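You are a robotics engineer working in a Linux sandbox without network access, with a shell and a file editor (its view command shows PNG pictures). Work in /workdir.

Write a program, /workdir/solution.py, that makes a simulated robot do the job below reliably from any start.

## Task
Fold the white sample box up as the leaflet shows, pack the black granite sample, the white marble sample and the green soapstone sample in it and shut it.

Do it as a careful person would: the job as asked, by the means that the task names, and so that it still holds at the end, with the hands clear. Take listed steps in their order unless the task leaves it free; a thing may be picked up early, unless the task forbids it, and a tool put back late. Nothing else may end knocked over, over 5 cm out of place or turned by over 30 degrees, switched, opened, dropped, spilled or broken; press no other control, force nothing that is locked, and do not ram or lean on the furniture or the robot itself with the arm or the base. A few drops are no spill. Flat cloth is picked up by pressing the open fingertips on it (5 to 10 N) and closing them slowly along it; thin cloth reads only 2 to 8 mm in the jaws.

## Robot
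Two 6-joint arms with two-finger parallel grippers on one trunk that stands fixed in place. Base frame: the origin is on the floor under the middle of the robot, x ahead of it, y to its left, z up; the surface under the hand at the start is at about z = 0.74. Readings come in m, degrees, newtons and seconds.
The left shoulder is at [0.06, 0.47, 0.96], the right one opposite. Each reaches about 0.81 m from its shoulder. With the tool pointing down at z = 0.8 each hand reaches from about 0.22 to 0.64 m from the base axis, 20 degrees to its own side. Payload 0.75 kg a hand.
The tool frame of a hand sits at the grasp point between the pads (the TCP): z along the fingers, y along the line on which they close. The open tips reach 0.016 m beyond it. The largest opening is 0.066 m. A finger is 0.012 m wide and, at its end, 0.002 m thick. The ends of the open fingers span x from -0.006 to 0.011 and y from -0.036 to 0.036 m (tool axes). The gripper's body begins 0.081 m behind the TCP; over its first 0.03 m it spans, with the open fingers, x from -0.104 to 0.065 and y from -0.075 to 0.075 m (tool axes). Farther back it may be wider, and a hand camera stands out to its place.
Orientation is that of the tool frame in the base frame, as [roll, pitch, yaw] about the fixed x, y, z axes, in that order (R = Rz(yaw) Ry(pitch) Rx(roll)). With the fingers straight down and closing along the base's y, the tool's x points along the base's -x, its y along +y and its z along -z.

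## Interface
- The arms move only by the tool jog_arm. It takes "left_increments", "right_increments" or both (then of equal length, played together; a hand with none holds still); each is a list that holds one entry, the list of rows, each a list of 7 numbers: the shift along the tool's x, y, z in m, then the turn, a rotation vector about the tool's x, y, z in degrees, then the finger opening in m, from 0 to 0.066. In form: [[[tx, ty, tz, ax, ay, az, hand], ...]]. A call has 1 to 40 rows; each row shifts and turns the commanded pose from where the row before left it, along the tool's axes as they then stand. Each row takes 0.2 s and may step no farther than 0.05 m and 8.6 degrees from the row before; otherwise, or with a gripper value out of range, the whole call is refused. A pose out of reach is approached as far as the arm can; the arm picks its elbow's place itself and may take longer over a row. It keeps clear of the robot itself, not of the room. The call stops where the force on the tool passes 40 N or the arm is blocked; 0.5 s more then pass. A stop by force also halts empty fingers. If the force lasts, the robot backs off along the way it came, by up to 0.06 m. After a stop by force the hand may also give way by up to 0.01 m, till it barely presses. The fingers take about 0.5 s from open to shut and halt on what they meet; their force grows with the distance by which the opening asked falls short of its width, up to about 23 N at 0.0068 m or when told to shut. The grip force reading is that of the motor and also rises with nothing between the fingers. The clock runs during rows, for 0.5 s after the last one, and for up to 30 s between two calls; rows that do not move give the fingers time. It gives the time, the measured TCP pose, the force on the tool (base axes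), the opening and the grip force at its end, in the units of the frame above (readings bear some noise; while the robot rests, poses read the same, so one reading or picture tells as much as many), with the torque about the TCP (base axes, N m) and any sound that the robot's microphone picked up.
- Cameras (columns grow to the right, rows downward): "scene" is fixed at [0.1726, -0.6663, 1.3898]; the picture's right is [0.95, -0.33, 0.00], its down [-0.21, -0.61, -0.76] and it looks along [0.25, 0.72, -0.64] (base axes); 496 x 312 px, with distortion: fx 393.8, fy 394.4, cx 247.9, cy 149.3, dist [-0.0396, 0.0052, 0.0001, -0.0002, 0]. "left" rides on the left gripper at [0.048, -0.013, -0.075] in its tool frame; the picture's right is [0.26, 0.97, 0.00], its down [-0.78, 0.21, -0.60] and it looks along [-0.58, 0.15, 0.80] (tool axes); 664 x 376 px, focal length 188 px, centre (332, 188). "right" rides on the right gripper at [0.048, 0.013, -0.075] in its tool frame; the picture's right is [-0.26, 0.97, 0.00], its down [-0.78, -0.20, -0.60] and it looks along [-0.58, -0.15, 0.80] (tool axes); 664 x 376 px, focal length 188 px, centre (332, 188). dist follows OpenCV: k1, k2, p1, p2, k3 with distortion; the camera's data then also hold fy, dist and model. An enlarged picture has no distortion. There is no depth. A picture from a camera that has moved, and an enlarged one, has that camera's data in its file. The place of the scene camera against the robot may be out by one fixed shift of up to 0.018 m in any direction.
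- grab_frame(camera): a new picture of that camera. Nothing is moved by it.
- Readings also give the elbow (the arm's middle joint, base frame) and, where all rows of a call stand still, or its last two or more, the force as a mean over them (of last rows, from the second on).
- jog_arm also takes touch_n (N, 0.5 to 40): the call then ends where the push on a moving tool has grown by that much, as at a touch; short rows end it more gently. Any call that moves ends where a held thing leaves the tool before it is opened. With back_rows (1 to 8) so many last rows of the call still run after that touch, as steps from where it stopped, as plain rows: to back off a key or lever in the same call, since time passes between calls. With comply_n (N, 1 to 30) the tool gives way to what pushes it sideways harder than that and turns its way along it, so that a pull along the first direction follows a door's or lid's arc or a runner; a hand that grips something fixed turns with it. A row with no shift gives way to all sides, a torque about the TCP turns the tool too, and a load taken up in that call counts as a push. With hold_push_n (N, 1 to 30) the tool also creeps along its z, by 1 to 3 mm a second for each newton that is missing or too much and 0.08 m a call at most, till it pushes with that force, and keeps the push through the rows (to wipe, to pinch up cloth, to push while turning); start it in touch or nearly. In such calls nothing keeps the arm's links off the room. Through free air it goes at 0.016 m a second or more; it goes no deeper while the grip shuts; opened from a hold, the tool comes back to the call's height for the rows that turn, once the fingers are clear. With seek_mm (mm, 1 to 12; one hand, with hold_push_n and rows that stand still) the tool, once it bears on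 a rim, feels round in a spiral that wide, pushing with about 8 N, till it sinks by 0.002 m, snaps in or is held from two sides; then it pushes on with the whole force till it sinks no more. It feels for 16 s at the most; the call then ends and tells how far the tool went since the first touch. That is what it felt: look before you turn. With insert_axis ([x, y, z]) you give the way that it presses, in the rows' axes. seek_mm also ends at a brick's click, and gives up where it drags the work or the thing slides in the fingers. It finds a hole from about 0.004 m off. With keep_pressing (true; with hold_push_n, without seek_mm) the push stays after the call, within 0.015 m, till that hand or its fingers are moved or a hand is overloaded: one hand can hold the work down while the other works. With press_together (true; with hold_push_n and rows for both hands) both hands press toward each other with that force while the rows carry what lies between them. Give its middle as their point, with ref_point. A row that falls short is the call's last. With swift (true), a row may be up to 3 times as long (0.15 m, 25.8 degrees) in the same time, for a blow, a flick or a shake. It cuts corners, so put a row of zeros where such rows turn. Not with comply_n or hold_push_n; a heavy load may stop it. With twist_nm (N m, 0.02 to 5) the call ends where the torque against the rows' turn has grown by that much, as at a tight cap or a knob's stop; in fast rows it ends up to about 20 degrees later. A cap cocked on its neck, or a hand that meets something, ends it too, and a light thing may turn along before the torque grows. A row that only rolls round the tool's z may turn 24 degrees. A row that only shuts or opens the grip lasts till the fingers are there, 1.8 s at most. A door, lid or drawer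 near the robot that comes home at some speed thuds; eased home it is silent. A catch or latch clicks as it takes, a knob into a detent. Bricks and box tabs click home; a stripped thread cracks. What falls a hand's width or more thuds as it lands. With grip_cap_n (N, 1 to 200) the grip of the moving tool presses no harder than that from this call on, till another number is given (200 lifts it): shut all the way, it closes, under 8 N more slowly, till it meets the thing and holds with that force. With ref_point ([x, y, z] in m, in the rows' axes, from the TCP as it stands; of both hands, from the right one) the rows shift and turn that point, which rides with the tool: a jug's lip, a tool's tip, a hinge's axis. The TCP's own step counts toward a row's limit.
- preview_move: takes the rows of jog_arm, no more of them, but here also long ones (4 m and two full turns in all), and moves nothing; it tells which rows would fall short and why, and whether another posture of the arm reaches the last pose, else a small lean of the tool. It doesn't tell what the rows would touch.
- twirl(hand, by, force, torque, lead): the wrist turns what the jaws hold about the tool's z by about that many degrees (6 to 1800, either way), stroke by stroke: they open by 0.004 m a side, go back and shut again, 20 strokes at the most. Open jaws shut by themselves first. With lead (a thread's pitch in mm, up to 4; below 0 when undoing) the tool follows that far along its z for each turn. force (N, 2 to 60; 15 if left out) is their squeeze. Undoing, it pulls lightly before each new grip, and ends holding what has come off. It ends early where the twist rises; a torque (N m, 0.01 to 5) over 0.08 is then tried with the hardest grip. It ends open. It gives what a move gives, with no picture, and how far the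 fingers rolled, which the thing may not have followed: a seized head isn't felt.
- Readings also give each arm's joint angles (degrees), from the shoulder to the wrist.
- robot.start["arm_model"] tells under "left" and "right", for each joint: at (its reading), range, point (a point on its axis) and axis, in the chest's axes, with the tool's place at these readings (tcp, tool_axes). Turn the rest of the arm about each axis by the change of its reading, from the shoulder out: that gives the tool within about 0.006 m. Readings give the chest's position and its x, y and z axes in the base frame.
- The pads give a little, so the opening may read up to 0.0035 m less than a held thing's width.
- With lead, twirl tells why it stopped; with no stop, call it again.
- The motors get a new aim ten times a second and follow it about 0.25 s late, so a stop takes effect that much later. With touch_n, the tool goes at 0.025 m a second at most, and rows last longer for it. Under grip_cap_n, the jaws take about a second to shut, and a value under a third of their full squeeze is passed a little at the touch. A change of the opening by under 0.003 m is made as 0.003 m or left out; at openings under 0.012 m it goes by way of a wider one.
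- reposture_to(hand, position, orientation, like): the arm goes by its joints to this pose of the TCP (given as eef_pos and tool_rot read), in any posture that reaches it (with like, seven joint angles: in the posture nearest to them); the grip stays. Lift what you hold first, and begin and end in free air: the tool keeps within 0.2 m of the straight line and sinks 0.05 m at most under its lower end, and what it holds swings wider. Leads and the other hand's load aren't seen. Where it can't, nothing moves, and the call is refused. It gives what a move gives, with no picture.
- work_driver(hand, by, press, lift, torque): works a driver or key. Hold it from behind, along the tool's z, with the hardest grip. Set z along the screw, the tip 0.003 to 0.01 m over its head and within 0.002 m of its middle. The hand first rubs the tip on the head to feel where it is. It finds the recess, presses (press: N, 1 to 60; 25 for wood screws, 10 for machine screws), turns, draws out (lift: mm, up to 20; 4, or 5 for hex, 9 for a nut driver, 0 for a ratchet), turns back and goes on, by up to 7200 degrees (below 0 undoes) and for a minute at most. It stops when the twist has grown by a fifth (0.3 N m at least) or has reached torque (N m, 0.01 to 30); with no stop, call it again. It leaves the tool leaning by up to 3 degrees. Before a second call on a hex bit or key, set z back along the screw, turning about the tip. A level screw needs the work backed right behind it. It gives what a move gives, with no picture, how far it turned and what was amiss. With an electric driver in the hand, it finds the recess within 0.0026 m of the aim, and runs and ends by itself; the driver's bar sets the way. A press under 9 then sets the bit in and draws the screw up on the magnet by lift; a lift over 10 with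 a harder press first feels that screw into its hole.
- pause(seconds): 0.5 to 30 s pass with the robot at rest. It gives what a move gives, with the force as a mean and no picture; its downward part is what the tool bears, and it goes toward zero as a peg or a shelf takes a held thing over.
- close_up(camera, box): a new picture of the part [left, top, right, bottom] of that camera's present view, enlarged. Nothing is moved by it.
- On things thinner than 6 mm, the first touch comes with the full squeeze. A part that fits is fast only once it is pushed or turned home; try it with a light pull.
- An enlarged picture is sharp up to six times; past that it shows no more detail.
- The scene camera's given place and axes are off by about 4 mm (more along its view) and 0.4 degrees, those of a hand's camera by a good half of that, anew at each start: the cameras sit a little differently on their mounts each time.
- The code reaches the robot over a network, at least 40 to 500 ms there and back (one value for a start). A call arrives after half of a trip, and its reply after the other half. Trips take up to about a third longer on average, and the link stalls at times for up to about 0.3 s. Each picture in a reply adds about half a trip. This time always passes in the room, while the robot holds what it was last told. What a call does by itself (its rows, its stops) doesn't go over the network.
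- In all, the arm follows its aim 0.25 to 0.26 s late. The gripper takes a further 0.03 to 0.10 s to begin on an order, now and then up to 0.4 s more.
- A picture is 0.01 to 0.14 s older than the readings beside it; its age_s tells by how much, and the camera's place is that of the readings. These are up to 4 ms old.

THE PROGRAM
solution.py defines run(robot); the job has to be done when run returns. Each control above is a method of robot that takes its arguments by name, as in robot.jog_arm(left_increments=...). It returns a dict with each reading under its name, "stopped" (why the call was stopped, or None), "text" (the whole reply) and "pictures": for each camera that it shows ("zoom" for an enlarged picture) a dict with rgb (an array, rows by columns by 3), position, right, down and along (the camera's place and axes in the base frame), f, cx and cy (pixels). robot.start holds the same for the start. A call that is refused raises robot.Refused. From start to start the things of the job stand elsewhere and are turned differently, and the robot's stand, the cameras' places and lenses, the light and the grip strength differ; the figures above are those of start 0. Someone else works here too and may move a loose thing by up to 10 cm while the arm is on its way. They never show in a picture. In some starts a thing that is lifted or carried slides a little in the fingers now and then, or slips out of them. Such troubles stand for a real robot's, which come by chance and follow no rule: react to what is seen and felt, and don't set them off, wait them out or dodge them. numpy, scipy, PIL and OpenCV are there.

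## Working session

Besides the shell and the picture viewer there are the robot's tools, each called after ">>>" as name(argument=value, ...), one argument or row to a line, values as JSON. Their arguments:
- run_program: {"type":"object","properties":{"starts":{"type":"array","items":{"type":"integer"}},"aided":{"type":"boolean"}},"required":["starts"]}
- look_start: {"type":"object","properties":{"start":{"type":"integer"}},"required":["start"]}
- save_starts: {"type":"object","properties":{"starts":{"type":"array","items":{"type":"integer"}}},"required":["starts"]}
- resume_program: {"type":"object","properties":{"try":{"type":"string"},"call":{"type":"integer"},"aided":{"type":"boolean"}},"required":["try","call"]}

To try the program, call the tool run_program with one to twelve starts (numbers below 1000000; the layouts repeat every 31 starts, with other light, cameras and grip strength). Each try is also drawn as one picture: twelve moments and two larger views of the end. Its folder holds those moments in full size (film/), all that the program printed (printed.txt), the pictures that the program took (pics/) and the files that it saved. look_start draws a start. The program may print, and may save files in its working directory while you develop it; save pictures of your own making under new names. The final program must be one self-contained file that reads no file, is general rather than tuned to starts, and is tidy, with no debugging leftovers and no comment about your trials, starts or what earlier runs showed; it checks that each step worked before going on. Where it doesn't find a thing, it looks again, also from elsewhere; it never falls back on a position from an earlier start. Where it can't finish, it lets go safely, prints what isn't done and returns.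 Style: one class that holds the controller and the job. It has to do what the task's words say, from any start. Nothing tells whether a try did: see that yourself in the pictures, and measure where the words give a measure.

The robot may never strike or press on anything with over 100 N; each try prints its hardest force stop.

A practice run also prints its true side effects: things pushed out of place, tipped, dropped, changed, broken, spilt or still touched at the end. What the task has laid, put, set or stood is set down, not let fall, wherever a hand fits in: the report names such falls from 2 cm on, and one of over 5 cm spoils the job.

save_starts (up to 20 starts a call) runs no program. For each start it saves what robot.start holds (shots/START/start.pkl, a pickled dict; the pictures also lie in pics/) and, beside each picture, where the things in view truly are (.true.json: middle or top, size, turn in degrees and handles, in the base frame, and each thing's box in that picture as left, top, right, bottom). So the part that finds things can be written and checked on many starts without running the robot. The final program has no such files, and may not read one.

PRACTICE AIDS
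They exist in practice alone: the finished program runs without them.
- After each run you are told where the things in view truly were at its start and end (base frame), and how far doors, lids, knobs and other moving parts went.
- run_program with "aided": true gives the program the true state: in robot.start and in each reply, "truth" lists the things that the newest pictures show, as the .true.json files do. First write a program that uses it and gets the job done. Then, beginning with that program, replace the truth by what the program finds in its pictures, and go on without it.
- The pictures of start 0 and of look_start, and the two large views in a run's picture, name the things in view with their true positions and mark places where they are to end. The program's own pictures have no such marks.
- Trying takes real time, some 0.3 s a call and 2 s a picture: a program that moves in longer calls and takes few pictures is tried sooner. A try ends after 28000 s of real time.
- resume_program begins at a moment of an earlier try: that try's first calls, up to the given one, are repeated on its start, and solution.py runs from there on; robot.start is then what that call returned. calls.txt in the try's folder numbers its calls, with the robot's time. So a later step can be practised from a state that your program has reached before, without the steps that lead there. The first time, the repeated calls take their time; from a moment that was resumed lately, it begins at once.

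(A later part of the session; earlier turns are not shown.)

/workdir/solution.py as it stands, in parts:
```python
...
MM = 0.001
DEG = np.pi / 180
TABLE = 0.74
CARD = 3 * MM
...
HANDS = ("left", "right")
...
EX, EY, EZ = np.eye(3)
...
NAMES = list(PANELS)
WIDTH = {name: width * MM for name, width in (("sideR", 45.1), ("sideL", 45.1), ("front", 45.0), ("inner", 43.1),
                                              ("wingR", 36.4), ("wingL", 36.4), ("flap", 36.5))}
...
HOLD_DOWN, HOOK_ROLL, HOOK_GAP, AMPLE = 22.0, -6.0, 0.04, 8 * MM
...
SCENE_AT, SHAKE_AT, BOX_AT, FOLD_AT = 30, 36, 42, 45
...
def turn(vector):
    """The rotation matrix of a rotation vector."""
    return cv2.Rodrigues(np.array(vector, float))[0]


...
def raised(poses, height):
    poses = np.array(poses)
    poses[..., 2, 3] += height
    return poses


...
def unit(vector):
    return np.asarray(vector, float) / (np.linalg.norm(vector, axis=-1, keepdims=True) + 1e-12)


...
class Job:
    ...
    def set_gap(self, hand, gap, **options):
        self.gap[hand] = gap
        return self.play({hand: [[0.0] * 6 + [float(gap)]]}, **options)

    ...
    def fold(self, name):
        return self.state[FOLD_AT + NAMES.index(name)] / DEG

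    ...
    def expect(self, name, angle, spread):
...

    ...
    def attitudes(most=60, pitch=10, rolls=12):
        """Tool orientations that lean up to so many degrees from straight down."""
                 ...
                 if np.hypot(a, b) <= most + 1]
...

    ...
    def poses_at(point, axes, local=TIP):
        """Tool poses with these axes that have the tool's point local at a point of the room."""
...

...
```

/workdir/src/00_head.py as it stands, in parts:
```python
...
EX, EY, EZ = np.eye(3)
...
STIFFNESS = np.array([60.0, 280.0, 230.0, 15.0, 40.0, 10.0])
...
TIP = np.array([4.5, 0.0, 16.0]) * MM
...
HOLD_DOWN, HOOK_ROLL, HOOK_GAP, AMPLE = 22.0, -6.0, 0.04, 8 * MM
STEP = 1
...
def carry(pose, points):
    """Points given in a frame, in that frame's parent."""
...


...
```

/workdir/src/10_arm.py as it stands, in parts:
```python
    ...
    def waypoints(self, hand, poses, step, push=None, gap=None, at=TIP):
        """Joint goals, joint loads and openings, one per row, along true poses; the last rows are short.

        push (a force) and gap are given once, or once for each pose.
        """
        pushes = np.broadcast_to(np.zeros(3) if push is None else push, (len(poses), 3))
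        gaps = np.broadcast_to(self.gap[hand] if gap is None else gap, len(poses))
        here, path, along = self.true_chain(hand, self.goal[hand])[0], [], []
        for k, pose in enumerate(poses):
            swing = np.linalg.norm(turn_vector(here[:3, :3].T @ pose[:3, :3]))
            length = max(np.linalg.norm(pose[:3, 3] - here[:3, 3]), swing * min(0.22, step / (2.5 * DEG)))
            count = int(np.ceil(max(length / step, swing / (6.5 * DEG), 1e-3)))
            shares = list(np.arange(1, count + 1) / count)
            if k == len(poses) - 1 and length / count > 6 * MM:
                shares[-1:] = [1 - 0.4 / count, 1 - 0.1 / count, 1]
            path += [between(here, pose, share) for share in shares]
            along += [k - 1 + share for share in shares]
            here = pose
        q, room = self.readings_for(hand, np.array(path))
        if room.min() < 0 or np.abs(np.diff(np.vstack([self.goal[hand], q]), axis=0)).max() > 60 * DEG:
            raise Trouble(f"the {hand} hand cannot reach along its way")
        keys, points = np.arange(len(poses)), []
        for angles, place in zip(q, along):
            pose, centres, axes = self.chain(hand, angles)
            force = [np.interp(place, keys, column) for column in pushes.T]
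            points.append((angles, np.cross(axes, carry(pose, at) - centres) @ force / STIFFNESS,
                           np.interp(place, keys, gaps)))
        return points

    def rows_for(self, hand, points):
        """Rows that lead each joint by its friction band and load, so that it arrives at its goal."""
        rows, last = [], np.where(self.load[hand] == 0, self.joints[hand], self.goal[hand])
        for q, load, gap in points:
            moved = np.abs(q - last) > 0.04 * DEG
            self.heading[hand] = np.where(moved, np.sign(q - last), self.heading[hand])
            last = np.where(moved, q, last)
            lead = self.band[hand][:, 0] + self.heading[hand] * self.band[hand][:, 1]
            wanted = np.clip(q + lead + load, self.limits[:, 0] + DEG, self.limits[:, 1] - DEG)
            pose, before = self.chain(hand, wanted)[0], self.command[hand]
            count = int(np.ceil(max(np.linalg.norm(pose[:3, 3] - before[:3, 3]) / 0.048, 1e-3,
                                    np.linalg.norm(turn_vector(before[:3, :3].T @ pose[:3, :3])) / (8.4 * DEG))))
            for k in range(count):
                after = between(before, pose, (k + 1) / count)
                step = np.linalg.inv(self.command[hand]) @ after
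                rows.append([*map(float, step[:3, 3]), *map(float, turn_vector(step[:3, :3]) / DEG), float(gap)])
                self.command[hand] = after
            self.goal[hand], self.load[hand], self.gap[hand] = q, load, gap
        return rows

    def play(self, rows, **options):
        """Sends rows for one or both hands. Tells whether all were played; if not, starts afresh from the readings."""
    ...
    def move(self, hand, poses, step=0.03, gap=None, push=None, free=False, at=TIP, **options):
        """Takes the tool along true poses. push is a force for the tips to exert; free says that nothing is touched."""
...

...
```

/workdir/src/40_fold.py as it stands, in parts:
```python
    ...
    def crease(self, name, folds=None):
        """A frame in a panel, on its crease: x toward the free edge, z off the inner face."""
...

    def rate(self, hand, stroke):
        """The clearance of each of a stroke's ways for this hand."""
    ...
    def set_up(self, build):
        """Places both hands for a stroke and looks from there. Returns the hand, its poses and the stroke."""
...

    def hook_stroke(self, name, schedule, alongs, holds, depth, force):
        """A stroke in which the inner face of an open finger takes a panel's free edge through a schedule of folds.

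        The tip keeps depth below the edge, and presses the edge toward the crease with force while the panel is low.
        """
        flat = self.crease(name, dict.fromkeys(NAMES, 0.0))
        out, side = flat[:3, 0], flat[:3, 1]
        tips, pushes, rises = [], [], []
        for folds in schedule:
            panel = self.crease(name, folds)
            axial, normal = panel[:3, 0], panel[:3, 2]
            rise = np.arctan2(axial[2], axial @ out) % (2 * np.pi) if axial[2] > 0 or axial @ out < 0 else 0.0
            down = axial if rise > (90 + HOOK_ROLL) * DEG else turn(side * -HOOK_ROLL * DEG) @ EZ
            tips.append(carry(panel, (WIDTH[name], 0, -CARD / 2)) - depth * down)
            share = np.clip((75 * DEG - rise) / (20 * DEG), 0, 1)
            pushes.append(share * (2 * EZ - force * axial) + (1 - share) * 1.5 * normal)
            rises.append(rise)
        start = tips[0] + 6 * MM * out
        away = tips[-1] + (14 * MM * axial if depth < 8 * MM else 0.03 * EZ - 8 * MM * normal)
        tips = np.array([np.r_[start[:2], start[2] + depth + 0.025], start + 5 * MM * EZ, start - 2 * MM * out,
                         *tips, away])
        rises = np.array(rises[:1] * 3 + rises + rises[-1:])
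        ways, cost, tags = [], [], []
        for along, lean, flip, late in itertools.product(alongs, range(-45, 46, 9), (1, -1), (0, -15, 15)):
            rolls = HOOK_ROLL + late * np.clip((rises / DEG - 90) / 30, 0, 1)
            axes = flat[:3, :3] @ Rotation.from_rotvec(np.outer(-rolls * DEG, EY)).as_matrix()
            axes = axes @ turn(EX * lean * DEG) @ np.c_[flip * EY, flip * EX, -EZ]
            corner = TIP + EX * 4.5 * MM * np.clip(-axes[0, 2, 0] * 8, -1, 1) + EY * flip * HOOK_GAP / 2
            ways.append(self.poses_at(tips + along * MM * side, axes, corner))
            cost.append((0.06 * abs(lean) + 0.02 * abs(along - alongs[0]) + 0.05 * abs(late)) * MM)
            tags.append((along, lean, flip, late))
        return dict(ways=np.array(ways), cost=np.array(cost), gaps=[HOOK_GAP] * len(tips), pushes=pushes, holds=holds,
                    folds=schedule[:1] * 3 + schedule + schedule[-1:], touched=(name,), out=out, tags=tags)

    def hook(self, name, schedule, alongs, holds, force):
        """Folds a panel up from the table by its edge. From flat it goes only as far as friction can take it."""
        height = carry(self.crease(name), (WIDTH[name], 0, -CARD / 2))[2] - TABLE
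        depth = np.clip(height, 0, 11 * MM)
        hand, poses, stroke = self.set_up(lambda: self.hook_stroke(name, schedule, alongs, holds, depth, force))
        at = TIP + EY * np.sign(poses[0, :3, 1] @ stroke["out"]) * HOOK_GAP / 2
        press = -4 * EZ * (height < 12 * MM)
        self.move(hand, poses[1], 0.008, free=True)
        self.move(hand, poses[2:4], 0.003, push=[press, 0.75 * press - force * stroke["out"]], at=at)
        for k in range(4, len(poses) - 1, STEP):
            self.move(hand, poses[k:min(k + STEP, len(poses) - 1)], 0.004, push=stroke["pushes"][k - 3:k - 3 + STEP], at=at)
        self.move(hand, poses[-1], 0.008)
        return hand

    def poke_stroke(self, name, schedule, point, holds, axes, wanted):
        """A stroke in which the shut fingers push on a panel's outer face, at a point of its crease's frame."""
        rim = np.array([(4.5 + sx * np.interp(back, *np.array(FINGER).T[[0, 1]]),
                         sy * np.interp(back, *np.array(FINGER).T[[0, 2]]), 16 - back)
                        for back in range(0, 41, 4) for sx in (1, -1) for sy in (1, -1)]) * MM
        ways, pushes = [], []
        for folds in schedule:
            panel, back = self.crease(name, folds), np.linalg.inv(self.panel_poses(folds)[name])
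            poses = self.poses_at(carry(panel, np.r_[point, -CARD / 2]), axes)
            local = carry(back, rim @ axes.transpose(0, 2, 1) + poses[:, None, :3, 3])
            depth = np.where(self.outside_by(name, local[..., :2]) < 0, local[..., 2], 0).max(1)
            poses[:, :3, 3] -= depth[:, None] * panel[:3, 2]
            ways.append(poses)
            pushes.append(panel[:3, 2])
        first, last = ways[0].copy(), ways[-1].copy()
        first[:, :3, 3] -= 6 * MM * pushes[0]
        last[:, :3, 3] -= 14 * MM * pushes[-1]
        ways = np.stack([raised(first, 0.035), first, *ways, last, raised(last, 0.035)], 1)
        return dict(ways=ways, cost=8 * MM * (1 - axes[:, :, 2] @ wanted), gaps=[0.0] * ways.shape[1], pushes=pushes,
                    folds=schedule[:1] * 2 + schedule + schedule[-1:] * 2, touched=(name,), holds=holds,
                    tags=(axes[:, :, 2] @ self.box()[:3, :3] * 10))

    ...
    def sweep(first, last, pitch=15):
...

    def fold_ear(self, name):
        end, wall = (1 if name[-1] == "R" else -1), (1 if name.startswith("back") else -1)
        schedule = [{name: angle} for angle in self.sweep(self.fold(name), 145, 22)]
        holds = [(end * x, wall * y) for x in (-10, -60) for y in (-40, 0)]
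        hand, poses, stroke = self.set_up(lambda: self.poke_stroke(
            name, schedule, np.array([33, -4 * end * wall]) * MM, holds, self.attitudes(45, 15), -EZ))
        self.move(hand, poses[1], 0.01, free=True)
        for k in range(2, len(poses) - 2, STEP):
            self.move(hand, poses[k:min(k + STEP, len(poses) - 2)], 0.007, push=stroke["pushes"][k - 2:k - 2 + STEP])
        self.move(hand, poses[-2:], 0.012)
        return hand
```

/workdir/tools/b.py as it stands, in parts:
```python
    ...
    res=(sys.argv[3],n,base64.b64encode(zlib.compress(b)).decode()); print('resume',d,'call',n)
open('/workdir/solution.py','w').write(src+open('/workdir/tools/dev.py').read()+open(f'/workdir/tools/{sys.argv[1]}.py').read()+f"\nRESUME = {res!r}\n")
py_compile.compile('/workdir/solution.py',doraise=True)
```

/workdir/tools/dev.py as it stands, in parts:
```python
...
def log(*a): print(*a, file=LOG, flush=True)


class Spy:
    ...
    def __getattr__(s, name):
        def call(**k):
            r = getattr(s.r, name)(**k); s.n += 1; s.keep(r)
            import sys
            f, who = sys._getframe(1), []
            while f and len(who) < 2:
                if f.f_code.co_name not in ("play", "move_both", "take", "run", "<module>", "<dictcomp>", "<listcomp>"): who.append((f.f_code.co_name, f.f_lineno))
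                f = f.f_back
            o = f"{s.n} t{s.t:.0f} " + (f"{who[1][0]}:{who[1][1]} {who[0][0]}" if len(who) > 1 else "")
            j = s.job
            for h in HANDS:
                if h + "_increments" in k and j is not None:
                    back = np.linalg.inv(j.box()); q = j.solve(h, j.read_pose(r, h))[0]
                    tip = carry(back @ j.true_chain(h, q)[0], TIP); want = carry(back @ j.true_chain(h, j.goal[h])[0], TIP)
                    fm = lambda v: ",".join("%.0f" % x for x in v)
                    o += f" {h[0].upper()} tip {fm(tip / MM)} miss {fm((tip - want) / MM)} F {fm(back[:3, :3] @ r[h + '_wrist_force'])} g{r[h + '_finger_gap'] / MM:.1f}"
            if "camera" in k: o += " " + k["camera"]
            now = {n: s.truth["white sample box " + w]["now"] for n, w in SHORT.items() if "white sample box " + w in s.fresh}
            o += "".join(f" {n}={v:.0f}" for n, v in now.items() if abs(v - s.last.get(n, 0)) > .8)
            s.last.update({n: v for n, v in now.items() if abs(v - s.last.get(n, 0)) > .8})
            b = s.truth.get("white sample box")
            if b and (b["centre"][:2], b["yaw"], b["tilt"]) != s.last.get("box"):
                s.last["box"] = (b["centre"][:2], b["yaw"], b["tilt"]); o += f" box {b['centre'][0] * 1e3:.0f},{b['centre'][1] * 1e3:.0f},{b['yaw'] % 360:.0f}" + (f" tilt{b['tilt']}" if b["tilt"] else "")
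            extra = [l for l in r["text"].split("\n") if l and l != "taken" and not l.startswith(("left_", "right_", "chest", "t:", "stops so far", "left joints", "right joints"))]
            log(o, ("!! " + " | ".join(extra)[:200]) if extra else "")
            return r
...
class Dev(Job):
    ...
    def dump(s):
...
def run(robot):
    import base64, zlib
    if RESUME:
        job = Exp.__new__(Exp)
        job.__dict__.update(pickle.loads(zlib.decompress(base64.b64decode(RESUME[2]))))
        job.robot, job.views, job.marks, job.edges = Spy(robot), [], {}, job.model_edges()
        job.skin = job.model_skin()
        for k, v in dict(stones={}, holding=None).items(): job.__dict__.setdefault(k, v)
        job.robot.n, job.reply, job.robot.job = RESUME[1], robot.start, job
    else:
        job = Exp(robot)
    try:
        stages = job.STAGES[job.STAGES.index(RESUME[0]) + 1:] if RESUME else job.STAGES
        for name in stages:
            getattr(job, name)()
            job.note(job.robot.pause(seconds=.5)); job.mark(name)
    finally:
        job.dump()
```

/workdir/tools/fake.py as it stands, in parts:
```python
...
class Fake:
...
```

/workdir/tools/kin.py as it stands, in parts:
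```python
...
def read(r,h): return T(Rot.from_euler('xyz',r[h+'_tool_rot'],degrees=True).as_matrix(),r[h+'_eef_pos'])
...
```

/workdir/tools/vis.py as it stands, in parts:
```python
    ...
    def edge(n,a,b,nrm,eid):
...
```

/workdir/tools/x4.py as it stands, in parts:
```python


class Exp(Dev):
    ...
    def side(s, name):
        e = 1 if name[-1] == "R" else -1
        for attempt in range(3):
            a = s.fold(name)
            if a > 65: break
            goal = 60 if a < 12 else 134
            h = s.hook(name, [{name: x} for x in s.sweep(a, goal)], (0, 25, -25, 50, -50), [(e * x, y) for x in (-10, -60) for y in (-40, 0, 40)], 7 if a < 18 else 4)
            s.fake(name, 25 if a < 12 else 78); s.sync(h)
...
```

```bash
cd /workdir
python3 - <<'E'
s=open('/workdir/src/10_arm.py').read()
s=s.replace('''            points.append((angles, np.cross(axes, carry(pose, at) - centres) @ force / STIFFNESS,
                           np.interp(place, keys, gaps)))
        return points
''','''            points.append((angles, np.cross(axes, carry(pose, at) - centres) @ force / STIFFNESS,
                           np.interp(place, keys, gaps), np.array(force)))
        return points
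''').replace("for q, load, gap in points:","for q, load, gap, *_ in points:")
open('/workdir/src/10_arm.py','w').write(s)
s=open('/workdir/src/40_fold.py').read()
s=s.replace('''    def hook_stroke(''','''    def drive(self, hand, poses, pushes, step, at=TIP):
        """Takes the working hand along poses with these pushes, while the holding hand pushes back."""
        points = self.waypoints(hand, np.reshape(poses, (-1, 4, 4)), step, pushes, None, at)
        rows = {hand: self.rows_for(hand, points)}
        if self.holding is not None:
            holder, hold = self.holding
            back = [-0.75 * point[3] * (1, 1, 0) - HOLD_DOWN * EZ for point in points]
            rows[holder] = self.rows_for(holder, self.waypoints(holder, [hold] * len(back), 1.0, back))
        return self.play(rows)

    def hook_stroke(''')
s=s.replace("pushes.append(share * (2 * EZ - force * axial) + (1 - share) * 1.5 * normal)","pushes.append(normal * (2 + 2 * share) - share * force * axial)")
s=s.replace('''        self.move(hand, poses[2:4], 0.003, push=[press, 0.75 * press - force * stroke["out"]], at=at)
''','''        self.drive(hand, poses[[2, 3, 3, 3]], [press] + [0.75 * press - k / 3 * force * stroke["out"] for k in (1, 2, 3)], 0.003, at)
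''')
s=s.replace('''            self.move(hand, poses[k:min(k + STEP, len(poses) - 1)], 0.004, push=stroke["pushes"][k - 3:k - 3 + STEP], at=at)
        self.move(hand, poses[-1], 0.008)''','''            self.drive(hand, poses[k:min(k + STEP, len(poses) - 1)], stroke["pushes"][k - 3:k - 3 + STEP], 0.004, at)
        self.drive(hand, poses[-1], None, 0.008)''')
s=s.replace('''self.move(hand, poses[k:min(k + STEP, len(poses) - 2)], 0.007, push=stroke["pushes"][k - 2:k - 2 + STEP])''','''self.drive(hand, poses[k:min(k + STEP, len(poses) - 2)], stroke["pushes"][k - 2:k - 2 + STEP], 0.007)''')
s=s.replace("        self.move(hand, poses[-2:], 0.012)\n","        self.drive(hand, poses[-2:], None, 0.012)\n")
open('/workdir/src/40_fold.py','w').write(s)
s=open('/workdir/tools/x4.py').read()
s=s.replace("7 if a < 18 else 4","16 if a < 18 else 6").replace("s.sweep(a, goal)","s.sweep(a, goal, 9 if a < 12 else 15)").replace("goal = 60 if","goal = 54 if")
open('/workdir/tools/x4.py','w').write(s)
s=open('/workdir/tools/dev.py').read()
s=s.replace('''        stages = job.STAGES[''','''        stages = job.STAGES[''').replace('''    finally:
        job.dump()''','''    except Trouble as e:
        print("TROUBLE", e); log("TROUBLE", e)
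    finally:
        job.dump()''')
s=s.replace('''if h + "_increments" in k and j is not None:''','''if h + "_increments" in k and j is not None:''')
open('/workdir/tools/dev.py','w').write(s)
E
python3 tools/b.py x4 16 cal && python3 tools/fake.py 26
```

```text
resume /workdir/runs/016_start26 call 20
MARK sideR 50
MARK earsR 81
```

>>> resume_program(
  try="016_start26",
  call=20,
  aided=true,
)

```text
start 26: the program ran to its end; ended at 147 s after 76 calls; force stops 0; side effects: sample box is still touched; picture: runs/024_start26/film.png
truly, at the start (base frame, m): white sample box middle [0.445, 0.015, 0.741], turned 162.0 degrees; black granite sample middle [0.326, 0.271, 0.749], turned -24.0 degrees; white sample box inside top [0.444, 0.013, 0.743], turned 162.0 degrees; white marble sample middle [0.517, 0.353, 0.749], turned 175.0 degrees; green soapstone sample middle [0.361, -0.307, 0.749], turned -71.0 degrees; white sample box right front ear middle [0.348, 0.149, 0.741], turned to -0.0 degrees (shut 90.0, open 0.0); white sample box right back ear middle [0.288, -0.032, 0.741], turned to 0.0 degrees (shut 90.0, open 0.0); white sample box back wall middle [0.415, -0.075, 0.741], turned to -0.0 degrees (shut 90.0, open 0.0); white sample box right lid wing middle [0.268, -0.122, 0.741], turned to 0.0 degrees (shut 90.0, open 0.0); white sample box lid middle [0.387, -0.159, 0.741], turned to -0.0 degrees (shut 90.0, open 0.0); white sample box inner wall middle [0.491, 0.153, 0.741], turned to 0.0 degrees (shut 90.0, open 0.0); white sample box wall top middle [0.483, 0.129, 0.741], turned to -0.0 degrees (shut 90.0, open 0.0); white sample box front wall middle [0.475, 0.104, 0.741], turned to -0.0 degrees (shut 90.0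, open 0.0); white sample box right side middle [0.317, 0.057, 0.741], turned to 0.0 degrees (shut 90.0, open 0.0); white sample box lid flap middle [0.36, -0.239, 0.741], turned to 0.0 degrees (shut 90.0, open 0.0); white sample box left lid wing middle [0.503, -0.201, 0.741], turned to 0.0 degrees (shut 90.0, open 0.0)
truly, at the end (base frame, m): white sample box middle [0.48, 0.007, 0.741], turned 153.0 degrees; black granite sample middle [0.326, 0.271, 0.749], turned -24.0 degrees; white sample box inside top [0.479, 0.005, 0.743], turned 153.0 degrees; white marble sample middle [0.517, 0.353, 0.749], turned 175.0 degrees; green soapstone sample middle [0.361, -0.307, 0.749], turned -71.0 degrees; white sample box right back ear middle [0.357, -0.014, 0.773], turned to 78.0 degrees (shut 90.0, open 0.0); white sample box front wall middle [0.522, 0.091, 0.742], turned to 0.1 degrees (shut 90.0, open 0.0); white sample box right side middle [0.37, 0.062, 0.761], turned to 61.3 degrees (shut 90.0, open 0.0); white sample box wall top middle [0.534, 0.114, 0.742], turned to -0.0 degrees (shut 90.0, open 0.0); white sample box left side middle [0.599, -0.054, 0.742], turned to 0.1 degrees (shut 90.0, open 0.0); white sample box left front ear middle [0.643, 0.033, 0.742], turned to 0.1 degrees (shut 90.0, open 0.0); white sample box inner wall middle [0.545, 0.137, 0.742], turned to -0.0 degrees (shut 90.0, open 0.0); white sample box back wall middle [0.437, -0.077, 0.741], turned to 0.0 degrees (shut 90.0, open 0.0); white sample box right front ear middle [0.426, 0.117, 0.775], turned to 77.2 degrees (shut 90.0, open 0.0); white sample box right lid wing middle [0.285, -0.103, 0.742], turned to 0.0 degrees (shut 90.0, open 0.0); white sample box left back ear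 middle [0.557, -0.137, 0.742], turned to 0.1 degrees (shut 90.0, open 0.0)
truly, parts that move: white sample box right front ear turns from 90 (shut) to 0 (open) degrees: -0 at the start, -0.6 to 148.5 on the way, 77.2 at the end; white sample box right back ear turns from 90 (shut) to 0 (open) degrees: 0 at the start, -0.6 to 149.4 on the way, 78 at the end; white sample box back wall turns from 90 (shut) to 0 (open) degrees: -0 at the start, -0 to -0 on the way, 0 at the end; white sample box right lid wing turns from 90 (shut) to 0 (open) degrees: 0 at the start, 0 to 0 on the way, 0 at the end; white sample box lid turns from 90 (shut) to 0 (open) degrees: -0 at the start, -0 to -0 on the way, -0 at the end; white sample box inner wall turns from 90 (shut) to 0 (open) degrees: 0 at the start, 0 to 0 on the way, -0 at the end; white sample box wall top turns from 90 (shut) to 0 (open) degrees: -0 at the start, -0 to -0 on the way, -0 at the end; white sample box front wall turns from 90 (shut) to 0 (open) degrees: -0 at the start, -0 to 0.1 on the way, 0.1 at the end
MARK sideR 65
MARK earsR 96
```

```bash
cd /workdir; cut -c1-190 runs/024_start26/log.txt
```

```text
  choose left (0, 0, 1, 0) room 19.7 [-60.  40.   3.] [ 0.7 -2.  -9.8]
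21 t38 set_up:844 travel R tip -60,39,17 miss 0,-1,-1 F 10,16,3 g0.0 box 445,15,162 
22 t40 set_up:845 move R tip -61,42,2 miss -1,2,-1 F -6,-14,22 g0.0 
23 t41 set_up:847 travel L tip 140,-2,28 miss -2,-2,1 F 1,-1,2 g40.0 
24 t41 hook:901 set_up left 
   seen 112 111 [447.3  14.1 161.4] {}
25 t44 hook:904 move L tip 142,-2,8 miss -1,-2,1 F 1,0,4 g40.0 
26 t46 hook:905 drive L tip 126,-4,4 miss -10,-4,2 F 24,-1,9 g43.7 R tip -43,43,2 miss 16,2,-1 F -6,13,23 g0.0 box 452,12,160 
27 t47 hook:907 drive L tip 118,-14,5 miss -18,-14,-3 F 20,-3,-6 g42.9 R tip -42,41,3 miss 17,1,-0 F -8,7,23 g0.0 sideR=2 box 461,12,157 
28 t48 hook:907 drive L tip 118,-14,6 miss -18,-14,-9 F 18,0,-9 g42.9 R tip -42,41,2 miss 18,1,-1 F -9,7,22 g0.0 sideR=3 
29 t49 hook:907 drive L tip 117,-15,9 miss -17,-15,-11 F 17,-1,-8 g42.9 R tip -42,41,2 miss 18,1,-1 F -11,7,22 g0.0 sideR=7 box 462,12,157 
30 t50 hook:907 drive L tip 116,-17,12 miss -15,-17,-13 F 17,0,-8 g42.9 R tip -42,41,2 miss 18,0,-1 F -6,12,23 g0.0 sideR=12 box 463,12,156 
31 t52 hook:907 drive L tip 115,-18,14 miss -13,-18,-16 F 18,-0,-7 g42.9 R tip -42,40,2 miss 18,-0,-1 F -10,1,24 g0.0 sideR=15 
32 t53 hook:907 drive L tip 114,-18,18 miss -10,-18,-18 F 18,-0,-7 g42.6 R tip -42,40,2 miss 17,-0,-1 F -2,13,24 g0.0 sideR=19 
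33 t54 hook:907 drive L tip 111,-18,23 miss -8,-18,-16 F 23,-6,2 g42.9 R tip -42,40,2 miss 17,-0,-1 F -12,-5,23 g0.0 sideR=27 
34 t56 hook:908 drive L tip 129,-1,45 miss 2,-1,-5 F -8,6,-4 g40.0 R tip -43,40,2 miss 17,-1,-1 F 1,-7,27 g0.0 sideR=8 
35 t56 side:1090 sync left 
   seen 97 94 [465.5  11.4 156.2] {'sideR': 8}
  choose left (0, 0, 1, 0) room 19.7 [-45.1  39.8   3. ] [ 0.8 -1.9 -9.8]
36 t58 set_up:847 travel L tip 141,-1,34 miss -1,-1,1 F -1,2,4 g40.0 box 464,12,156 
37 t58 hook:901 set_up left 
   seen 114 114 [465.9  11.2 156.1] {'sideR': 8}
38 t61 hook:904 move L tip 142,-1,7 miss -0,-1,-1 F 3,-1,3 g40.0 
39 t63 hook:905 drive L tip 120,-8,5 miss -16,-8,2 F 19,-1,7 g42.4 R tip -23,40,2 miss 22,0,-1 F -9,7,22 g0.0 sideR=10 box 476,8,154 
40 t64 hook:907 drive L tip 120,-7,5 miss -15,-7,-3 F 19,0,-5 g42.4 R tip -23,40,2 miss 22,0,-1 F -12,4,23 g0.0 sideR=11 
41 t65 hook:907 drive L tip 119,-8,7 miss -14,-8,-7 F 18,2,-4 g42.4 R tip -23,40,2 miss 22,0,-1 F -9,8,23 g0.0 sideR=13 box 476,8,153 
42 t66 hook:907 drive L tip 118,-8,11 miss -12,-8,-9 F 17,1,-5 g42.4 R tip -23,40,2 miss 21,0,-1 F -15,-4,24 g0.0 sideR=18 
43 t67 hook:907 drive L tip 117,-8,14 miss -10,-8,-11 F 17,1,-5 g42.1 R tip -23,40,2 miss 21,0,-1 F -5,13,23 g0.0 sideR=23 
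44 t68 hook:907 drive L tip 115,-8,18 miss -8,-8,-11 F 19,-1,-2 g42.1 R tip -23,40,2 miss 21,0,-1 F -4,15,23 g0.0 sideR=29 
45 t70 hook:907 drive L tip 112,-8,24 miss -7,-8,-10 F 23,-3,6 g42.1 R tip -24,39,2 miss 21,-1,-1 F -12,-7,25 g0.0 sideR=37 
46 t71 hook:908 drive L tip 128,-0,39 miss 1,-0,-5 F -10,5,-5 g40.3 R tip -24,38,2 miss 21,-1,-1 F 3,-8,25 g0.0 sideR=23 box 477,8,153 
47 t71 side:1090 sync left 
   seen 118 117 [478.7   6.5 153.1] {'sideR': 23}
  choose left (0, 0, 1, 0) room 8.2 [-60.  40.   3.] [ 0.9 -1.9 -9.8]
48 t74 let_go:816 move R tip -35,43,17 miss -2,5,-11 F 0,0,-5 g0.0 box 480,7,153 
49 t76 set_up:844 travel R tip -60,40,18 miss 0,0,-0 F 10,17,2 g0.0 
50 t77 set_up:845 move R tip -60,42,2 miss 0,2,-1 F 0,-4,26 g0.0 
51 t78 set_up:847 travel L tip 140,-1,40 miss 2,-1,-5 F -5,3,-4 g40.3 
52 t78 hook:901 set_up left 
   seen 110 109 [481.1   5.4 152.9] {'sideR': 24}
53 t81 hook:904 move L tip 138,1,15 miss -0,1,1 F 9,-4,2 g40.3 
54 t83 hook:905 drive L tip 130,-1,11 miss -2,-1,1 F 16,-3,5 g41.6 R tip -57,43,2 miss 0,3,-1 F -11,-12,21 g0.0 
55 t84 hook:907 drive L tip 121,-2,18 miss -6,-2,-0 F 6,2,-4 g41.1 R tip -57,43,2 miss 0,3,-1 F -3,7,21 g0.0 sideR=43 
56 t86 hook:907 drive L tip 113,-3,25 miss -7,-3,-1 F 13,-2,-0 g40.8 R tip -57,43,2 miss 0,3,-1 F -3,7,20 g0.0 sideR=56 
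57 t87 hook:907 drive L tip 109,-4,29 miss -2,-4,-4 F 14,-4,0 g40.8 R tip -57,43,2 miss 0,3,-1 F -5,-7,22 g0.0 sideR=63 
58 t88 hook:907 drive L tip 102,-3,33 miss 2,-3,-3 F 15,-5,0 g40.8 R tip -57,42,2 miss 0,2,-1 F -6,-12,23 g0.0 sideR=74 
59 t89 hook:907 drive L tip 93,-3,35 miss 2,-3,-2 F 17,-5,2 g41.1 R tip -57,42,2 miss 0,2,-1 F -6,-11,22 g0.0 sideR=87 
60 t91 hook:907 drive L tip 84,-3,35 miss 1,-3,-2 F 16,-5,3 g41.1 R tip -57,42,2 miss 0,2,-1 F -4,-10,23 g0.0 sideR=104 
61 t92 hook:907 drive L tip 76,-3,32 miss 1,-3,-2 F 16,-5,3 g40.8 R tip -57,42,2 miss 0,2,-1 F -5,-10,22 g0.0 sideR=119 
62 t94 hook:907 drive L tip 69,-3,27 miss 0,-3,-2 F 17,-7,4 g41.1 R tip -58,42,2 miss -0,2,-1 F 0,-3,23 g0.0 sideR=134 
63 t96 hook:908 drive L tip 76,3,61 miss 1,3,-4 F -13,5,-4 g40.3 R tip -58,42,2 miss -0,2,-1 F 7,8,23 g0.0 sideR=68 
64 t96 side:1090 sync left 
   seen 146 115 [480.9   4.1 152.8] {'sideR': 68}
65 t97 _run_module_as_main:203 _run_code 
  choose left [  0.   0. -10.] room 8.2 [-57.1  38.7   3. ] [ 0.9 -1.8 -9.8]
66 t100 set_up:847 travel L tip 143,-101,54 miss -1,0,1 F -2,1,3 g0.0 
67 t100 fold_ear:941 set_up left 
   seen 105 84 [481.6   4.4 152.7] {'sideR': 68}
68 t102 fold_ear:943 move L tip 143,-100,20 miss -1,1,2 F -0,0,4 g0.0 
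69 t104 fold_ear:945 drive L tip 138,-100,21 miss -0,1,1 F 10,-1,3 g0.0 R tip -57,42,2 miss -0,2,-1 F -4,-14,22 g0.0 
70 t105 fold_ear:945 drive L tip 131,-101,24 miss 1,5,1 F 10,-0,3 g0.0 R tip -57,42,2 miss -0,2,-1 F 2,2,23 g0.0 sideR=74 front earR=6 
71 t106 fold_ear:945 drive L tip 119,-102,29 miss 2,6,0 F 11,-0,2 g0.0 R tip -57,41,2 miss -0,2,-1 F 6,8,24 g0.0 sideR=85 front earR=10 
72 t108 fold_ear:945 drive L tip 105,-97,34 miss 3,2,-1 F 12,-5,2 g0.0 R tip -57,42,2 miss -0,2,-1 F -4,-13,24 g0.0 sideR=93 front earR=25 box 480,6,153 
73 t109 fold_ear:945 drive L tip 96,-84,38 miss 3,2,-1 F 11,-4,1 g0.0 R tip -57,41,2 miss -0,2,-1 F 6,7,24 g0.0 sideR=89 front earR=66 
74 t110 fold_ear:945 drive L tip 93,-70,38 miss 3,1,-1 F 11,-6,1 g0.0 R tip -57,41,2 miss -0,2,-1 F 6,10,22 g0.0 front earR=108 
75 t112 fold_ear:945 drive L tip 93,-56,38 miss 2,2,-1 F 9,-5,3 g0.0 R tip -57,41,2 miss -1,2,-1 F 6,6,22 g0.0 sideR=83 front earR=136 
76 t113 fold_ear:945 drive L tip 101,-44,34 miss 3,2,-3 F -13,2,-3 g0.0 R tip -57,42,2 miss -1,2,-1 F 4,1,23 g0.0 sideR=68 front earR=148 
77 t115 fold_ear:946 drive L tip 89,-56,70 miss 2,-2,-6 F -1,0,-5 g0.0 R tip -57,42,2 miss -1,2,-1 F 7,10,23 g0.0 sideR=63 front earR=77 
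78 t115 earsR:1098 sync left 
   seen 147 131 [481.7   3.6 153. ] {'sideR': 63, 'front earR': 77}
  choose right [  0.   0. -10.] room 9.0 [-60. -40.   3.] [-4.4  4.3 -7.9]
79 t118 let_go:816 move R tip -56,42,18 miss -0,3,-10 F -2,-4,-6 g0.0 
80 t122 park:822 travel R tip -11,371,215 miss 1,3,1 F -4,-7,1 g0.0 
81 t125 set_up:844 travel L tip -58,-38,16 miss 2,2,-2 F 13,-1,4 g0.0 
82 t126 set_up:845 move L tip -61,-40,8 miss -1,0,5 F 1,3,24 g0.0 
83 t130 set_up:847 travel R tip 153,102,43 miss -1,1,-2 F -0,12,1 g0.0 box 480,7,153 
84 t130 fold_ear:941 set_up right 
   seen 61 58 [480.2   4.6 152.8] {'sideR': 63, 'front earR': 77}
85 t132 fold_ear:943 move R tip 155,98,12 miss 1,-3,1 F -1,1,3 g0.0 
86 t134 fold_ear:945 drive L tip -63,-40,8 miss -1,0,5 F 6,2,25 g0.0 R tip 151,99,11 miss 2,-2,-2 F 1,-9,-2 g0.0 back earR=2 
87 t135 fold_ear:945 drive L tip -63,-40,8 miss -1,0,5 F 2,3,26 g0.0 R tip 134,106,17 miss -0,-2,-4 F 1,-13,-4 g0.0 sideR=80 back earR=9 
88 t137 fold_ear:945 drive L tip -63,-40,8 miss -1,0,5 F 10,1,26 g0.0 R tip 119,107,21 miss 2,2,-8 F 1,-0,-5 g0.0 sideR=86 back earR=19 
89 t138 fold_ear:945 drive L tip -63,-40,8 miss -1,0,5 F -2,1,24 g0.0 R tip 108,98,35 miss 3,-0,-0 F 3,13,1 g0.0 back earR=34 
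90 t140 fold_ear:945 drive L tip -63,-40,8 miss -1,0,5 F -1,2,25 g0.0 R tip 100,85,41 miss 4,-1,1 F 3,15,0 g0.0 sideR=83 back earR=63 
91 t141 fold_ear:945 drive L tip -63,-40,8 miss -1,0,5 F 3,2,26 g0.0 R tip 98,70,43 miss 5,-2,1 F 3,17,2 g0.0 sideR=82 back earR=101 
92 t142 fold_ear:945 drive L tip -63,-40,8 miss -1,0,5 F 7,0,26 g0.0 R tip 103,54,41 miss 7,-2,1 F 2,18,2 g0.0 sideR=80 back earR=140 
93 t144 fold_ear:945 drive L tip -63,-40,8 miss -1,0,5 F 8,2,25 g0.0 R tip 111,42,37 miss 7,-2,1 F 1,18,2 g0.0 sideR=62 back earR=149 
94 t146 fold_ear:946 drive L tip -63,-40,8 miss -1,0,5 F 4,3,26 g0.0 R tip 95,53,65 miss 1,1,-11 F 1,-1,-4 g0.0 back earR=78 
95 t146 earsR:1098 sync right 
   seen 79 79 [480.    5.5 152.7] {'sideR': 61, 'front earR': 77, 'back earR': 78}
96 t147 _run_module_as_main:203 _run_code 
```

```bash
cd /workdir; ls runs/024_start26/pics | head -8; ls runs/024_start26/pics | wc -l; ls -la --time-style=full-iso runs/024_start26/ | cut -c30-; ls -la --time-style=full-iso runs/024_start26/pics | sed -n '4,8p;$p' | cut -c30-; ls runs/024_start26/film; tail -3 runs/024_start26/calls.txt | cut -c1-200
```

```text
031_left.json
031_left.png
044_left.json
044_left.png
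047_left.json
047_left.png
059_left.json
059_left.png
20

4096 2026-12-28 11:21:28.663257851 +0000 .
4096 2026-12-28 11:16:29.063245748 +0000 ..
1821 1970-01-01 00:00:00.000000000 +0000 calls.txt
4096 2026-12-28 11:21:28.607257849 +0000 film
4921 1970-01-01 00:00:00.000000000 +0000 film.png
6439 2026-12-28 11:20:55.023256492 +0000 log.pkl
8475 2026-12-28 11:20:55.003256491 +0000 log.txt
4096 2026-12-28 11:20:51.011227134 +0000 pics
  28 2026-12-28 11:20:55.003256491 +0000 printed.txt
4781 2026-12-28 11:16:29.071245749 +0000 solution.py
97 1970-01-01 00:00:00.000000000 +0000 031_left.json
29 1970-01-01 00:00:00.000000000 +0000 031_left.png
99 1970-01-01 00:00:00.000000000 +0000 044_left.json
53 1970-01-01 00:00:00.000000000 +0000 044_left.png
98 1970-01-01 00:00:00.000000000 +0000 047_left.json
28 1970-01-01 00:00:00.000000000 +0000 119_right.png
00_34s.png
01_46s.png
02_52s.png
03_64s.png
04_76s.png
05_87s.png
06_92s.png
07_102s.png
08_115s.png
09_130s.png
10_137s.png
11_147s.png
94 145.7 s jog_arm
95 145.9 s grab_frame
96 147.4 s pause
```

```bash
cd /workdir
python3 - <<'E'
s=open('/workdir/src/40_fold.py').read()
s=s.replace("back = [-0.75 * point[3]","back = [-point[3]")
s=s.replace("pushes.append(normal * (2 + 2 * share) - share * force * axial)","pushes.append(normal * (3 + 2 * share) - share * force * unit(axial + out))")
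s=s.replace("share = np.clip((75 * DEG - rise) / (20 * DEG), 0, 1)","share = 1.0 if depth < 8 * MM else np.clip((65 * DEG - rise) / (20 * DEG), 0, 1)")
a=s.index("    def hook(self"); b=s.index("    def poke_stroke")
s=s[:a]+'''    def edge_height(self, name):
        return carry(self.crease(name), (WIDTH[name], 0, -CARD / 2))[2] - TABLE

    def lift_stroke(self, name, low=None):
        """The next stroke for a panel that is folded up from the table: a first lift, or the whole fold."""
        depth = np.clip(self.edge_height(name), 0, 11 * MM) if low is None else 0.0 if low else 11 * MM
        low, end = depth < 8 * MM, 1 if name[-1] == "R" else -1
        now = {panel: self.fold(panel) if depth == np.clip(self.edge_height(name), 0, 11 * MM) else 25 * (not low)
               for panel in (name, "front", "top")}
        if name == "inner":
            bent = now["top"] + now["inner"]
            keys = [(angle, bent + (max(bent, 24) - bent) * min(1, (angle - now["front"]) / 20))
                    for angle in self.sweep(now["front"], 42 if low else 88, 11 if low else 15)]
            keys += [] if low else [(90, 60), (90, 90), (90, 112)]
            schedule = [dict(front=angle, top=bent / 2, inner=bent / 2) for angle, bent in keys]
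            alongs, holds = (0, 22, -22), [(x, y) for x in (0, 40, -40) for y in (10, 50)]
        else:
            schedule = [{name: angle} for angle in self.sweep(now[name], 56 if low else 146 if "side" in name else 176)]
            if "side" in name:
                alongs, holds = (0, 25, -25, 50, -50), [(end * x, y) for x in (-10, -60) for y in (-40, 0, 40)]
            elif "wing" in name:
                alongs = (12 * end, 32 * end, -8 * end)
                holds = [(end * x, y) for x in (-10, -50) for y in (130, 165, 200)]
            else:
                alongs, holds = (0, 30, -30, 60, -60), [(x, y) for x in (0, 40, -40) for y in (128, 155)]
        return self.hook_stroke(name, schedule, alongs, holds, depth, 12 if low else 5)

    def hook(self, name):
        """Folds a panel up from the table by its edge. From flat it goes only as far as friction can take it."""
        low = self.edge_height(name) < 12 * MM
        hand, poses, stroke = self.set_up(lambda: self.lift_stroke(name))
        at = TIP + EY * np.sign(poses[0, :3, 1] @ stroke["out"]) * HOOK_GAP / 2
        press = -4 * EZ * low
        self.move(hand, poses[1], 0.01, free=True)
        pushes = [press] + [0.75 * press - k / 2 * stroke["force"] * stroke["out"] for k in (1, 2)]
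        self.drive(hand, poses[[2, 3, 3]], pushes, 0.004, at)
        for k in range(4, len(poses) - 1, STEP):
            self.drive(hand, poses[k:min(k + STEP, len(poses) - 1)], stroke["pushes"][k - 3:k - 3 + STEP], 0.005, at)
        self.drive(hand, poses[-1], None, 0.012)
        return hand

    def tuck_stroke(self):
        """One finger of an open hand rolls the inner wall over and down, while the other comes down behind the front wall."""
        flat = self.crease("front", dict(front=0.0))
        front, bent = self.fold("front"), self.fold("top") + self.fold("inner")
        keys = [(front + (90 - front) * share, bent + (max(bent, 95) - bent) * share) for share in (0, 1 / 3, 2 / 3, 1)]
        keys += [(90, angle) for angle in (120, 140, 155)]
        schedule = [dict(front=angle, top=bent / 2, inner=bent / 2) for angle, bent in keys]
        panels = [np.linalg.inv(flat) @ self.crease("inner", folds) for folds in schedule]
        tips = [carry(panel, (0.029, 0, -CARD / 2)) for panel in panels]
        pushes = [4 * flat[:3, :3] @ panel[:3, 2] for panel in panels]
        start = tips[0] - 8 * MM * panels[0][:3, 2]
        tips = np.array([start + 0.035 * EZ, start, *tips, (-0.017, 0, 0.014)])
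        rolls = np.array([-20.0] * 6 + [-14, -7, -2, 0])
        gaps = np.r_[[0.042] * 6, (4 * MM - tips[6:, 0] - 2 * MM) / np.cos(rolls[6:] * DEG)]
        ways, cost, tags = [], [], []
        for along, lean, flip in itertools.product((0, 22, -22), range(-36, 37, 9), (1, -1)):
            axes = flat[:3, :3] @ Rotation.from_rotvec(np.outer(-rolls * DEG, EY)).as_matrix()
            axes = axes @ turn(EX * lean * DEG) @ np.c_[flip * EY, flip * EX, -EZ]
            corner = TIP + EX * 4.5 * MM * np.clip(-axes[0, 2, 0] * 8, -1, 1) - np.outer(flip * (gaps / 2 + 2 * MM), EY)
            ways.append(self.poses_at(carry(flat, tips + along * MM * EY), axes, corner))
            cost.append((0.06 * abs(lean) + 0.02 * abs(along)) * MM)
            tags.append((along, lean, flip))
        return dict(ways=np.array(ways), cost=np.array(cost), gaps=gaps, pushes=pushes + pushes[-1:], tags=tags,
                    folds=schedule[:1] * 2 + schedule + schedule[-1:], touched=("front", "top", "inner"),
                    holds=[(x, y) for x in (0, 40, -40) for y in (25, 55)])

    def tuck(self):
        hand, poses, stroke = self.set_up(self.tuck_stroke)
        self.move(hand, poses[1], 0.012, free=True)
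        for k in range(2, len(poses), STEP):
            self.drive(hand, poses[k:k + STEP], stroke["pushes"][k - 2:k - 2 + STEP], 0.007, gap=stroke["gaps"][k:k + STEP])
        self.drive(hand, poses[-1], None, 0.01, gap=0.0)
        self.set_gap(hand, 0.0)
        self.set_gap(hand, 0.03)
        self.move(hand, raised(poses[-1], 0.06), 0.015)
        return hand

'''+s[b:]
s=s.replace("touched=(name,), out=out, tags=tags)","touched=(name,), out=out, tags=tags, force=force)")
s=s.replace("def drive(self, hand, poses, pushes, step, at=TIP):","def drive(self, hand, poses, pushes, step, at=TIP, gap=None):").replace("step, pushes, None, at)","step, pushes, gap, at)")
a=s.index("    def fold_ear")
s=s[:a]+'''    def ear_stroke(self, name):
        end, wall = (1 if name[-1] == "R" else -1), (1 if name.startswith("back") else -1)
        schedule = [{name: angle} for angle in self.sweep(self.fold(name), 145, 22)]
        holds = [(end * x, wall * y) for x in (-10, -60) for y in (-40, 0)]
        return self.poke_stroke(name, schedule, np.array([33, -4 * end * wall]) * MM, holds, self.attitudes(45, 15), -EZ)

    def fold_ear(self, name):
        hand, poses, stroke = self.set_up(lambda: self.ear_stroke(name))
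        self.move(hand, poses[1], 0.012, free=True)
        for k in range(2, len(poses) - 2, STEP):
            self.drive(hand, poses[k:min(k + STEP, len(poses) - 2)], stroke["pushes"][k - 2:k - 2 + STEP], 0.008)
        self.drive(hand, poses[-2:], None, 0.012)
        return hand
'''
open('/workdir/src/40_fold.py','w').write(s)
E
cat > tools/r2.py <<'E'
"""reach table per stroke"""
import sys,runpy,numpy as np,os
sys.path.insert(0,'/workdir/tools'); from fake import Fake
os.chdir('/tmp'); G=runpy.run_path('/workdir/solution.py'); globals().update(G)
j=G['Dev'](Fake(26))
def setf(d):
    j.state[FOLD_AT:]=0
    for n,a in d.items(): j.expect(n,a,1)
S={'sideR':75,'sideL':75}; E=dict(S,**{n:77 for n in NAMES if 'ear' in n}); T=dict(E,sideR=90,sideL=90,front=90,top=90,inner=90)
def both(n): return [lambda:j.lift_stroke(n,True),lambda:j.lift_stroke(n,False)]
J={'sideR':({},both('sideR')),'sideL':({},both('sideL')),'earsR':(S,[lambda:j.ear_stroke('front earR'),lambda:j.ear_stroke('back earR')]),
 'earsL':(S,[lambda:j.ear_stroke('front earL'),lambda:j.ear_stroke('back earL')]),'front':(E,both('inner')),'tuck':(dict(E,front=47,top=25,inner=25),[j.tuck_stroke]),
 'wingR':(T,both('wingR')),'wingL':(T,both('wingL')),'flap':(T,both('flap'))}
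xs=np.arange(.32,.481,.02); ys=(-.05,0,.05,.1,.15,.2)
for yaw in map(int,sys.argv[1:]):
    print('yaw',yaw,' x=.32...48'); print('     '+' '.join(f'{n:9s}' for n in J))
    for y in ys:
        o=f'{y:4.2f} '
        for n,(f,bs) in J.items():
            setf(f)
            for x in xs:
                j.state[BOX_AT:BOX_AT+3]=x,y,yaw*DEG
                ok={h:True for h in HANDS}; good=True
                for b in bs:
                    st=b(); r={h:j.rate(h,st).max()>0.001 for h in HANDS}
                    good&=any(r.values()); ok={h:ok[h] and r[h] for h in HANDS}
                o+='.' if not good else 'B' if all(ok.values()) else 'l' if ok['left'] else 'r' if ok['right'] else 'm'
            o+=' '
        print(o,flush=True)
E
python3 tools/b.py x4 && export OMP_NUM_THREADS=1 OPENBLAS_NUM_THREADS=1 && (time python3 tools/r2.py 150 180 > /tmp/ra.txt & python3 tools/r2.py 195 210 > /tmp/rb.txt; wait); cat /tmp/ra.txt /tmp/rb.txt
```

```text
yaw 150  x=.32...48
     sideR     sideL     earsR     earsL     front     tuck      wingR     wingL     flap     
-0.05 ..lBBBBBB rrrrrrrrr ...BBBBBB rrrrr.... lllllllll lllllllll .......Br rrrrrrrrr rrrrrrrrr 
0.00 ..llBBBBB rrrrrrrrr ...BBBBll rrrr..... lllllllll lllllllll .......BB rrrrrrrrr rrrrrrrrr 
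0.05 ..llBBBBB rrrrrrrrr ...llllll rmmmmm... lllllllll lllllllll .......BB rrrrrrrrr rrrrrrrrr 
0.10 ..lllBBBB Brrrrrrrr ...llllll lllllmmm. lllllllll lllllllll .......BB rrrrrrrrr rrrrrrrBB 
0.15 ..lllllBl BBBrrrr.. ...llllll llllllll. lllllllll lllllllll .......lB BBrrrrrrr rrrBBBBBB 
0.20 ..lllllll BBBBl.... ...llllll lllllllll lllllllll lllllllll .......ll BBBBrrrrr rrBBBBBBB 
yaw 180  x=.32...48
     sideR     sideL     earsR     earsL     front     tuck      wingR     wingL     flap     
-0.05 .....BBBB BBBrrr... .mrrrBBBB rrmmmmmmm lllllllll lllllllll .....rrrr rrrrrrrrr rrrrrrrrr 
0.00 .....BBBB BBBBB.... .mBBBBBBB mmmmmmmmm lllllllll lllllllll .....rrrr rrrrrrrrr rrrrrrrrr 
0.05 .....BBBB BBBlll... .mlllBBBB llmmmmmmm lllllllll lllllllll .....BBBB rrrrrrrr. rrrrrrrrr 
0.10 .....BBBB Bllllll.. .llllllll lllllmm.. lllllllll lllllllll .....BBBB rrrrrrr.. rrrrrrrrr 
0.15 .....BBBB llllllll. .llllllll lllllll.. lllllllll lllllllll .....BBBB BBrrrr... rrrrrrrrr 
0.20 .....BBBB llllllll. .llllllll lllllllll lllllllll lllllllll .....BBBB BBBBr.... BBBBBrrrr 
yaw 195  x=.32...48
     sideR     sideL     earsR     earsL     front     tuck      wingR     wingL     flap     
-0.05 ....rBBBB BBBllll.. ...rBrrrr rmmmmmmmm BBBBBBBBl lllllllll .rrrrrrrr rrrrr.... rrrrrrrrr 
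0.00 ....rBBBB Blllllll. ...BBBBBB mmmmmmm.. lllllllll lllllllll .rrrrrrrr rrrr..... rrrrrrrrr 
0.05 ....BBBBB lllllllll ...llBBBB lllmm.m.. lllllllll lllllllll .rBBBrrrr rrr...... rrrrrrrrr 
0.10 ....BBBBB lllllllll ...llBBBB lllll.... lllllllll lllllllll .rBBBBBBB Br....... rrrrrrrrr 
0.15 ....BBBBB lllllllll ...llllll lllllll.. lllllllll lllllllll .rBBBBBBB lll...... rrrrrrrrr 
0.20 ....BBBBl lllllllll ...llllll llllllll. lllllllll lllllllll .rBBBBBBB lllll.... rrrrrrrrr 
yaw 210  x=.32...48
     sideR     sideL     earsR     earsL     front     tuck      wingR     wingL     flap     
-0.05 ..rrBBBBB lllllllll ...rrrrrr lmmmmm... llBBBBBBB lBBBBBBBB rrrrrrrrr r........ rrrrrrrrr 
0.00 ..rrBBBBB lllllllll ...Brrrrr llll..... llllBBBBB lllllllll rrrrrrrrr ......... rrrrrrrrr 
0.05 ..rBBBBBB lllllllll ...BBBBBB lllll.... lllllllll lllllllll rrrrrrrrr ......... rrrrrrrrr 
0.10 ..BBBBBBB lllllllll ...llBBBB lllllll.. lllllllll lllllllll BBBBBBrrr ll....... rrrrrrrrr 
0.15 ..BBBBBBB lllllllll ...llllBB lllllllll lllllllll lllllllll BBBBBBBBB llll..... rrrrrrrrr 
0.20 ..BBBBlll lllllllll ...llllll lllllllll lllllllll lllllllll BBBBBBBBB llllll... rrrrrrrrr 
real	8m21.251s
user	7m44.674s
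sys	0m4.377s
```

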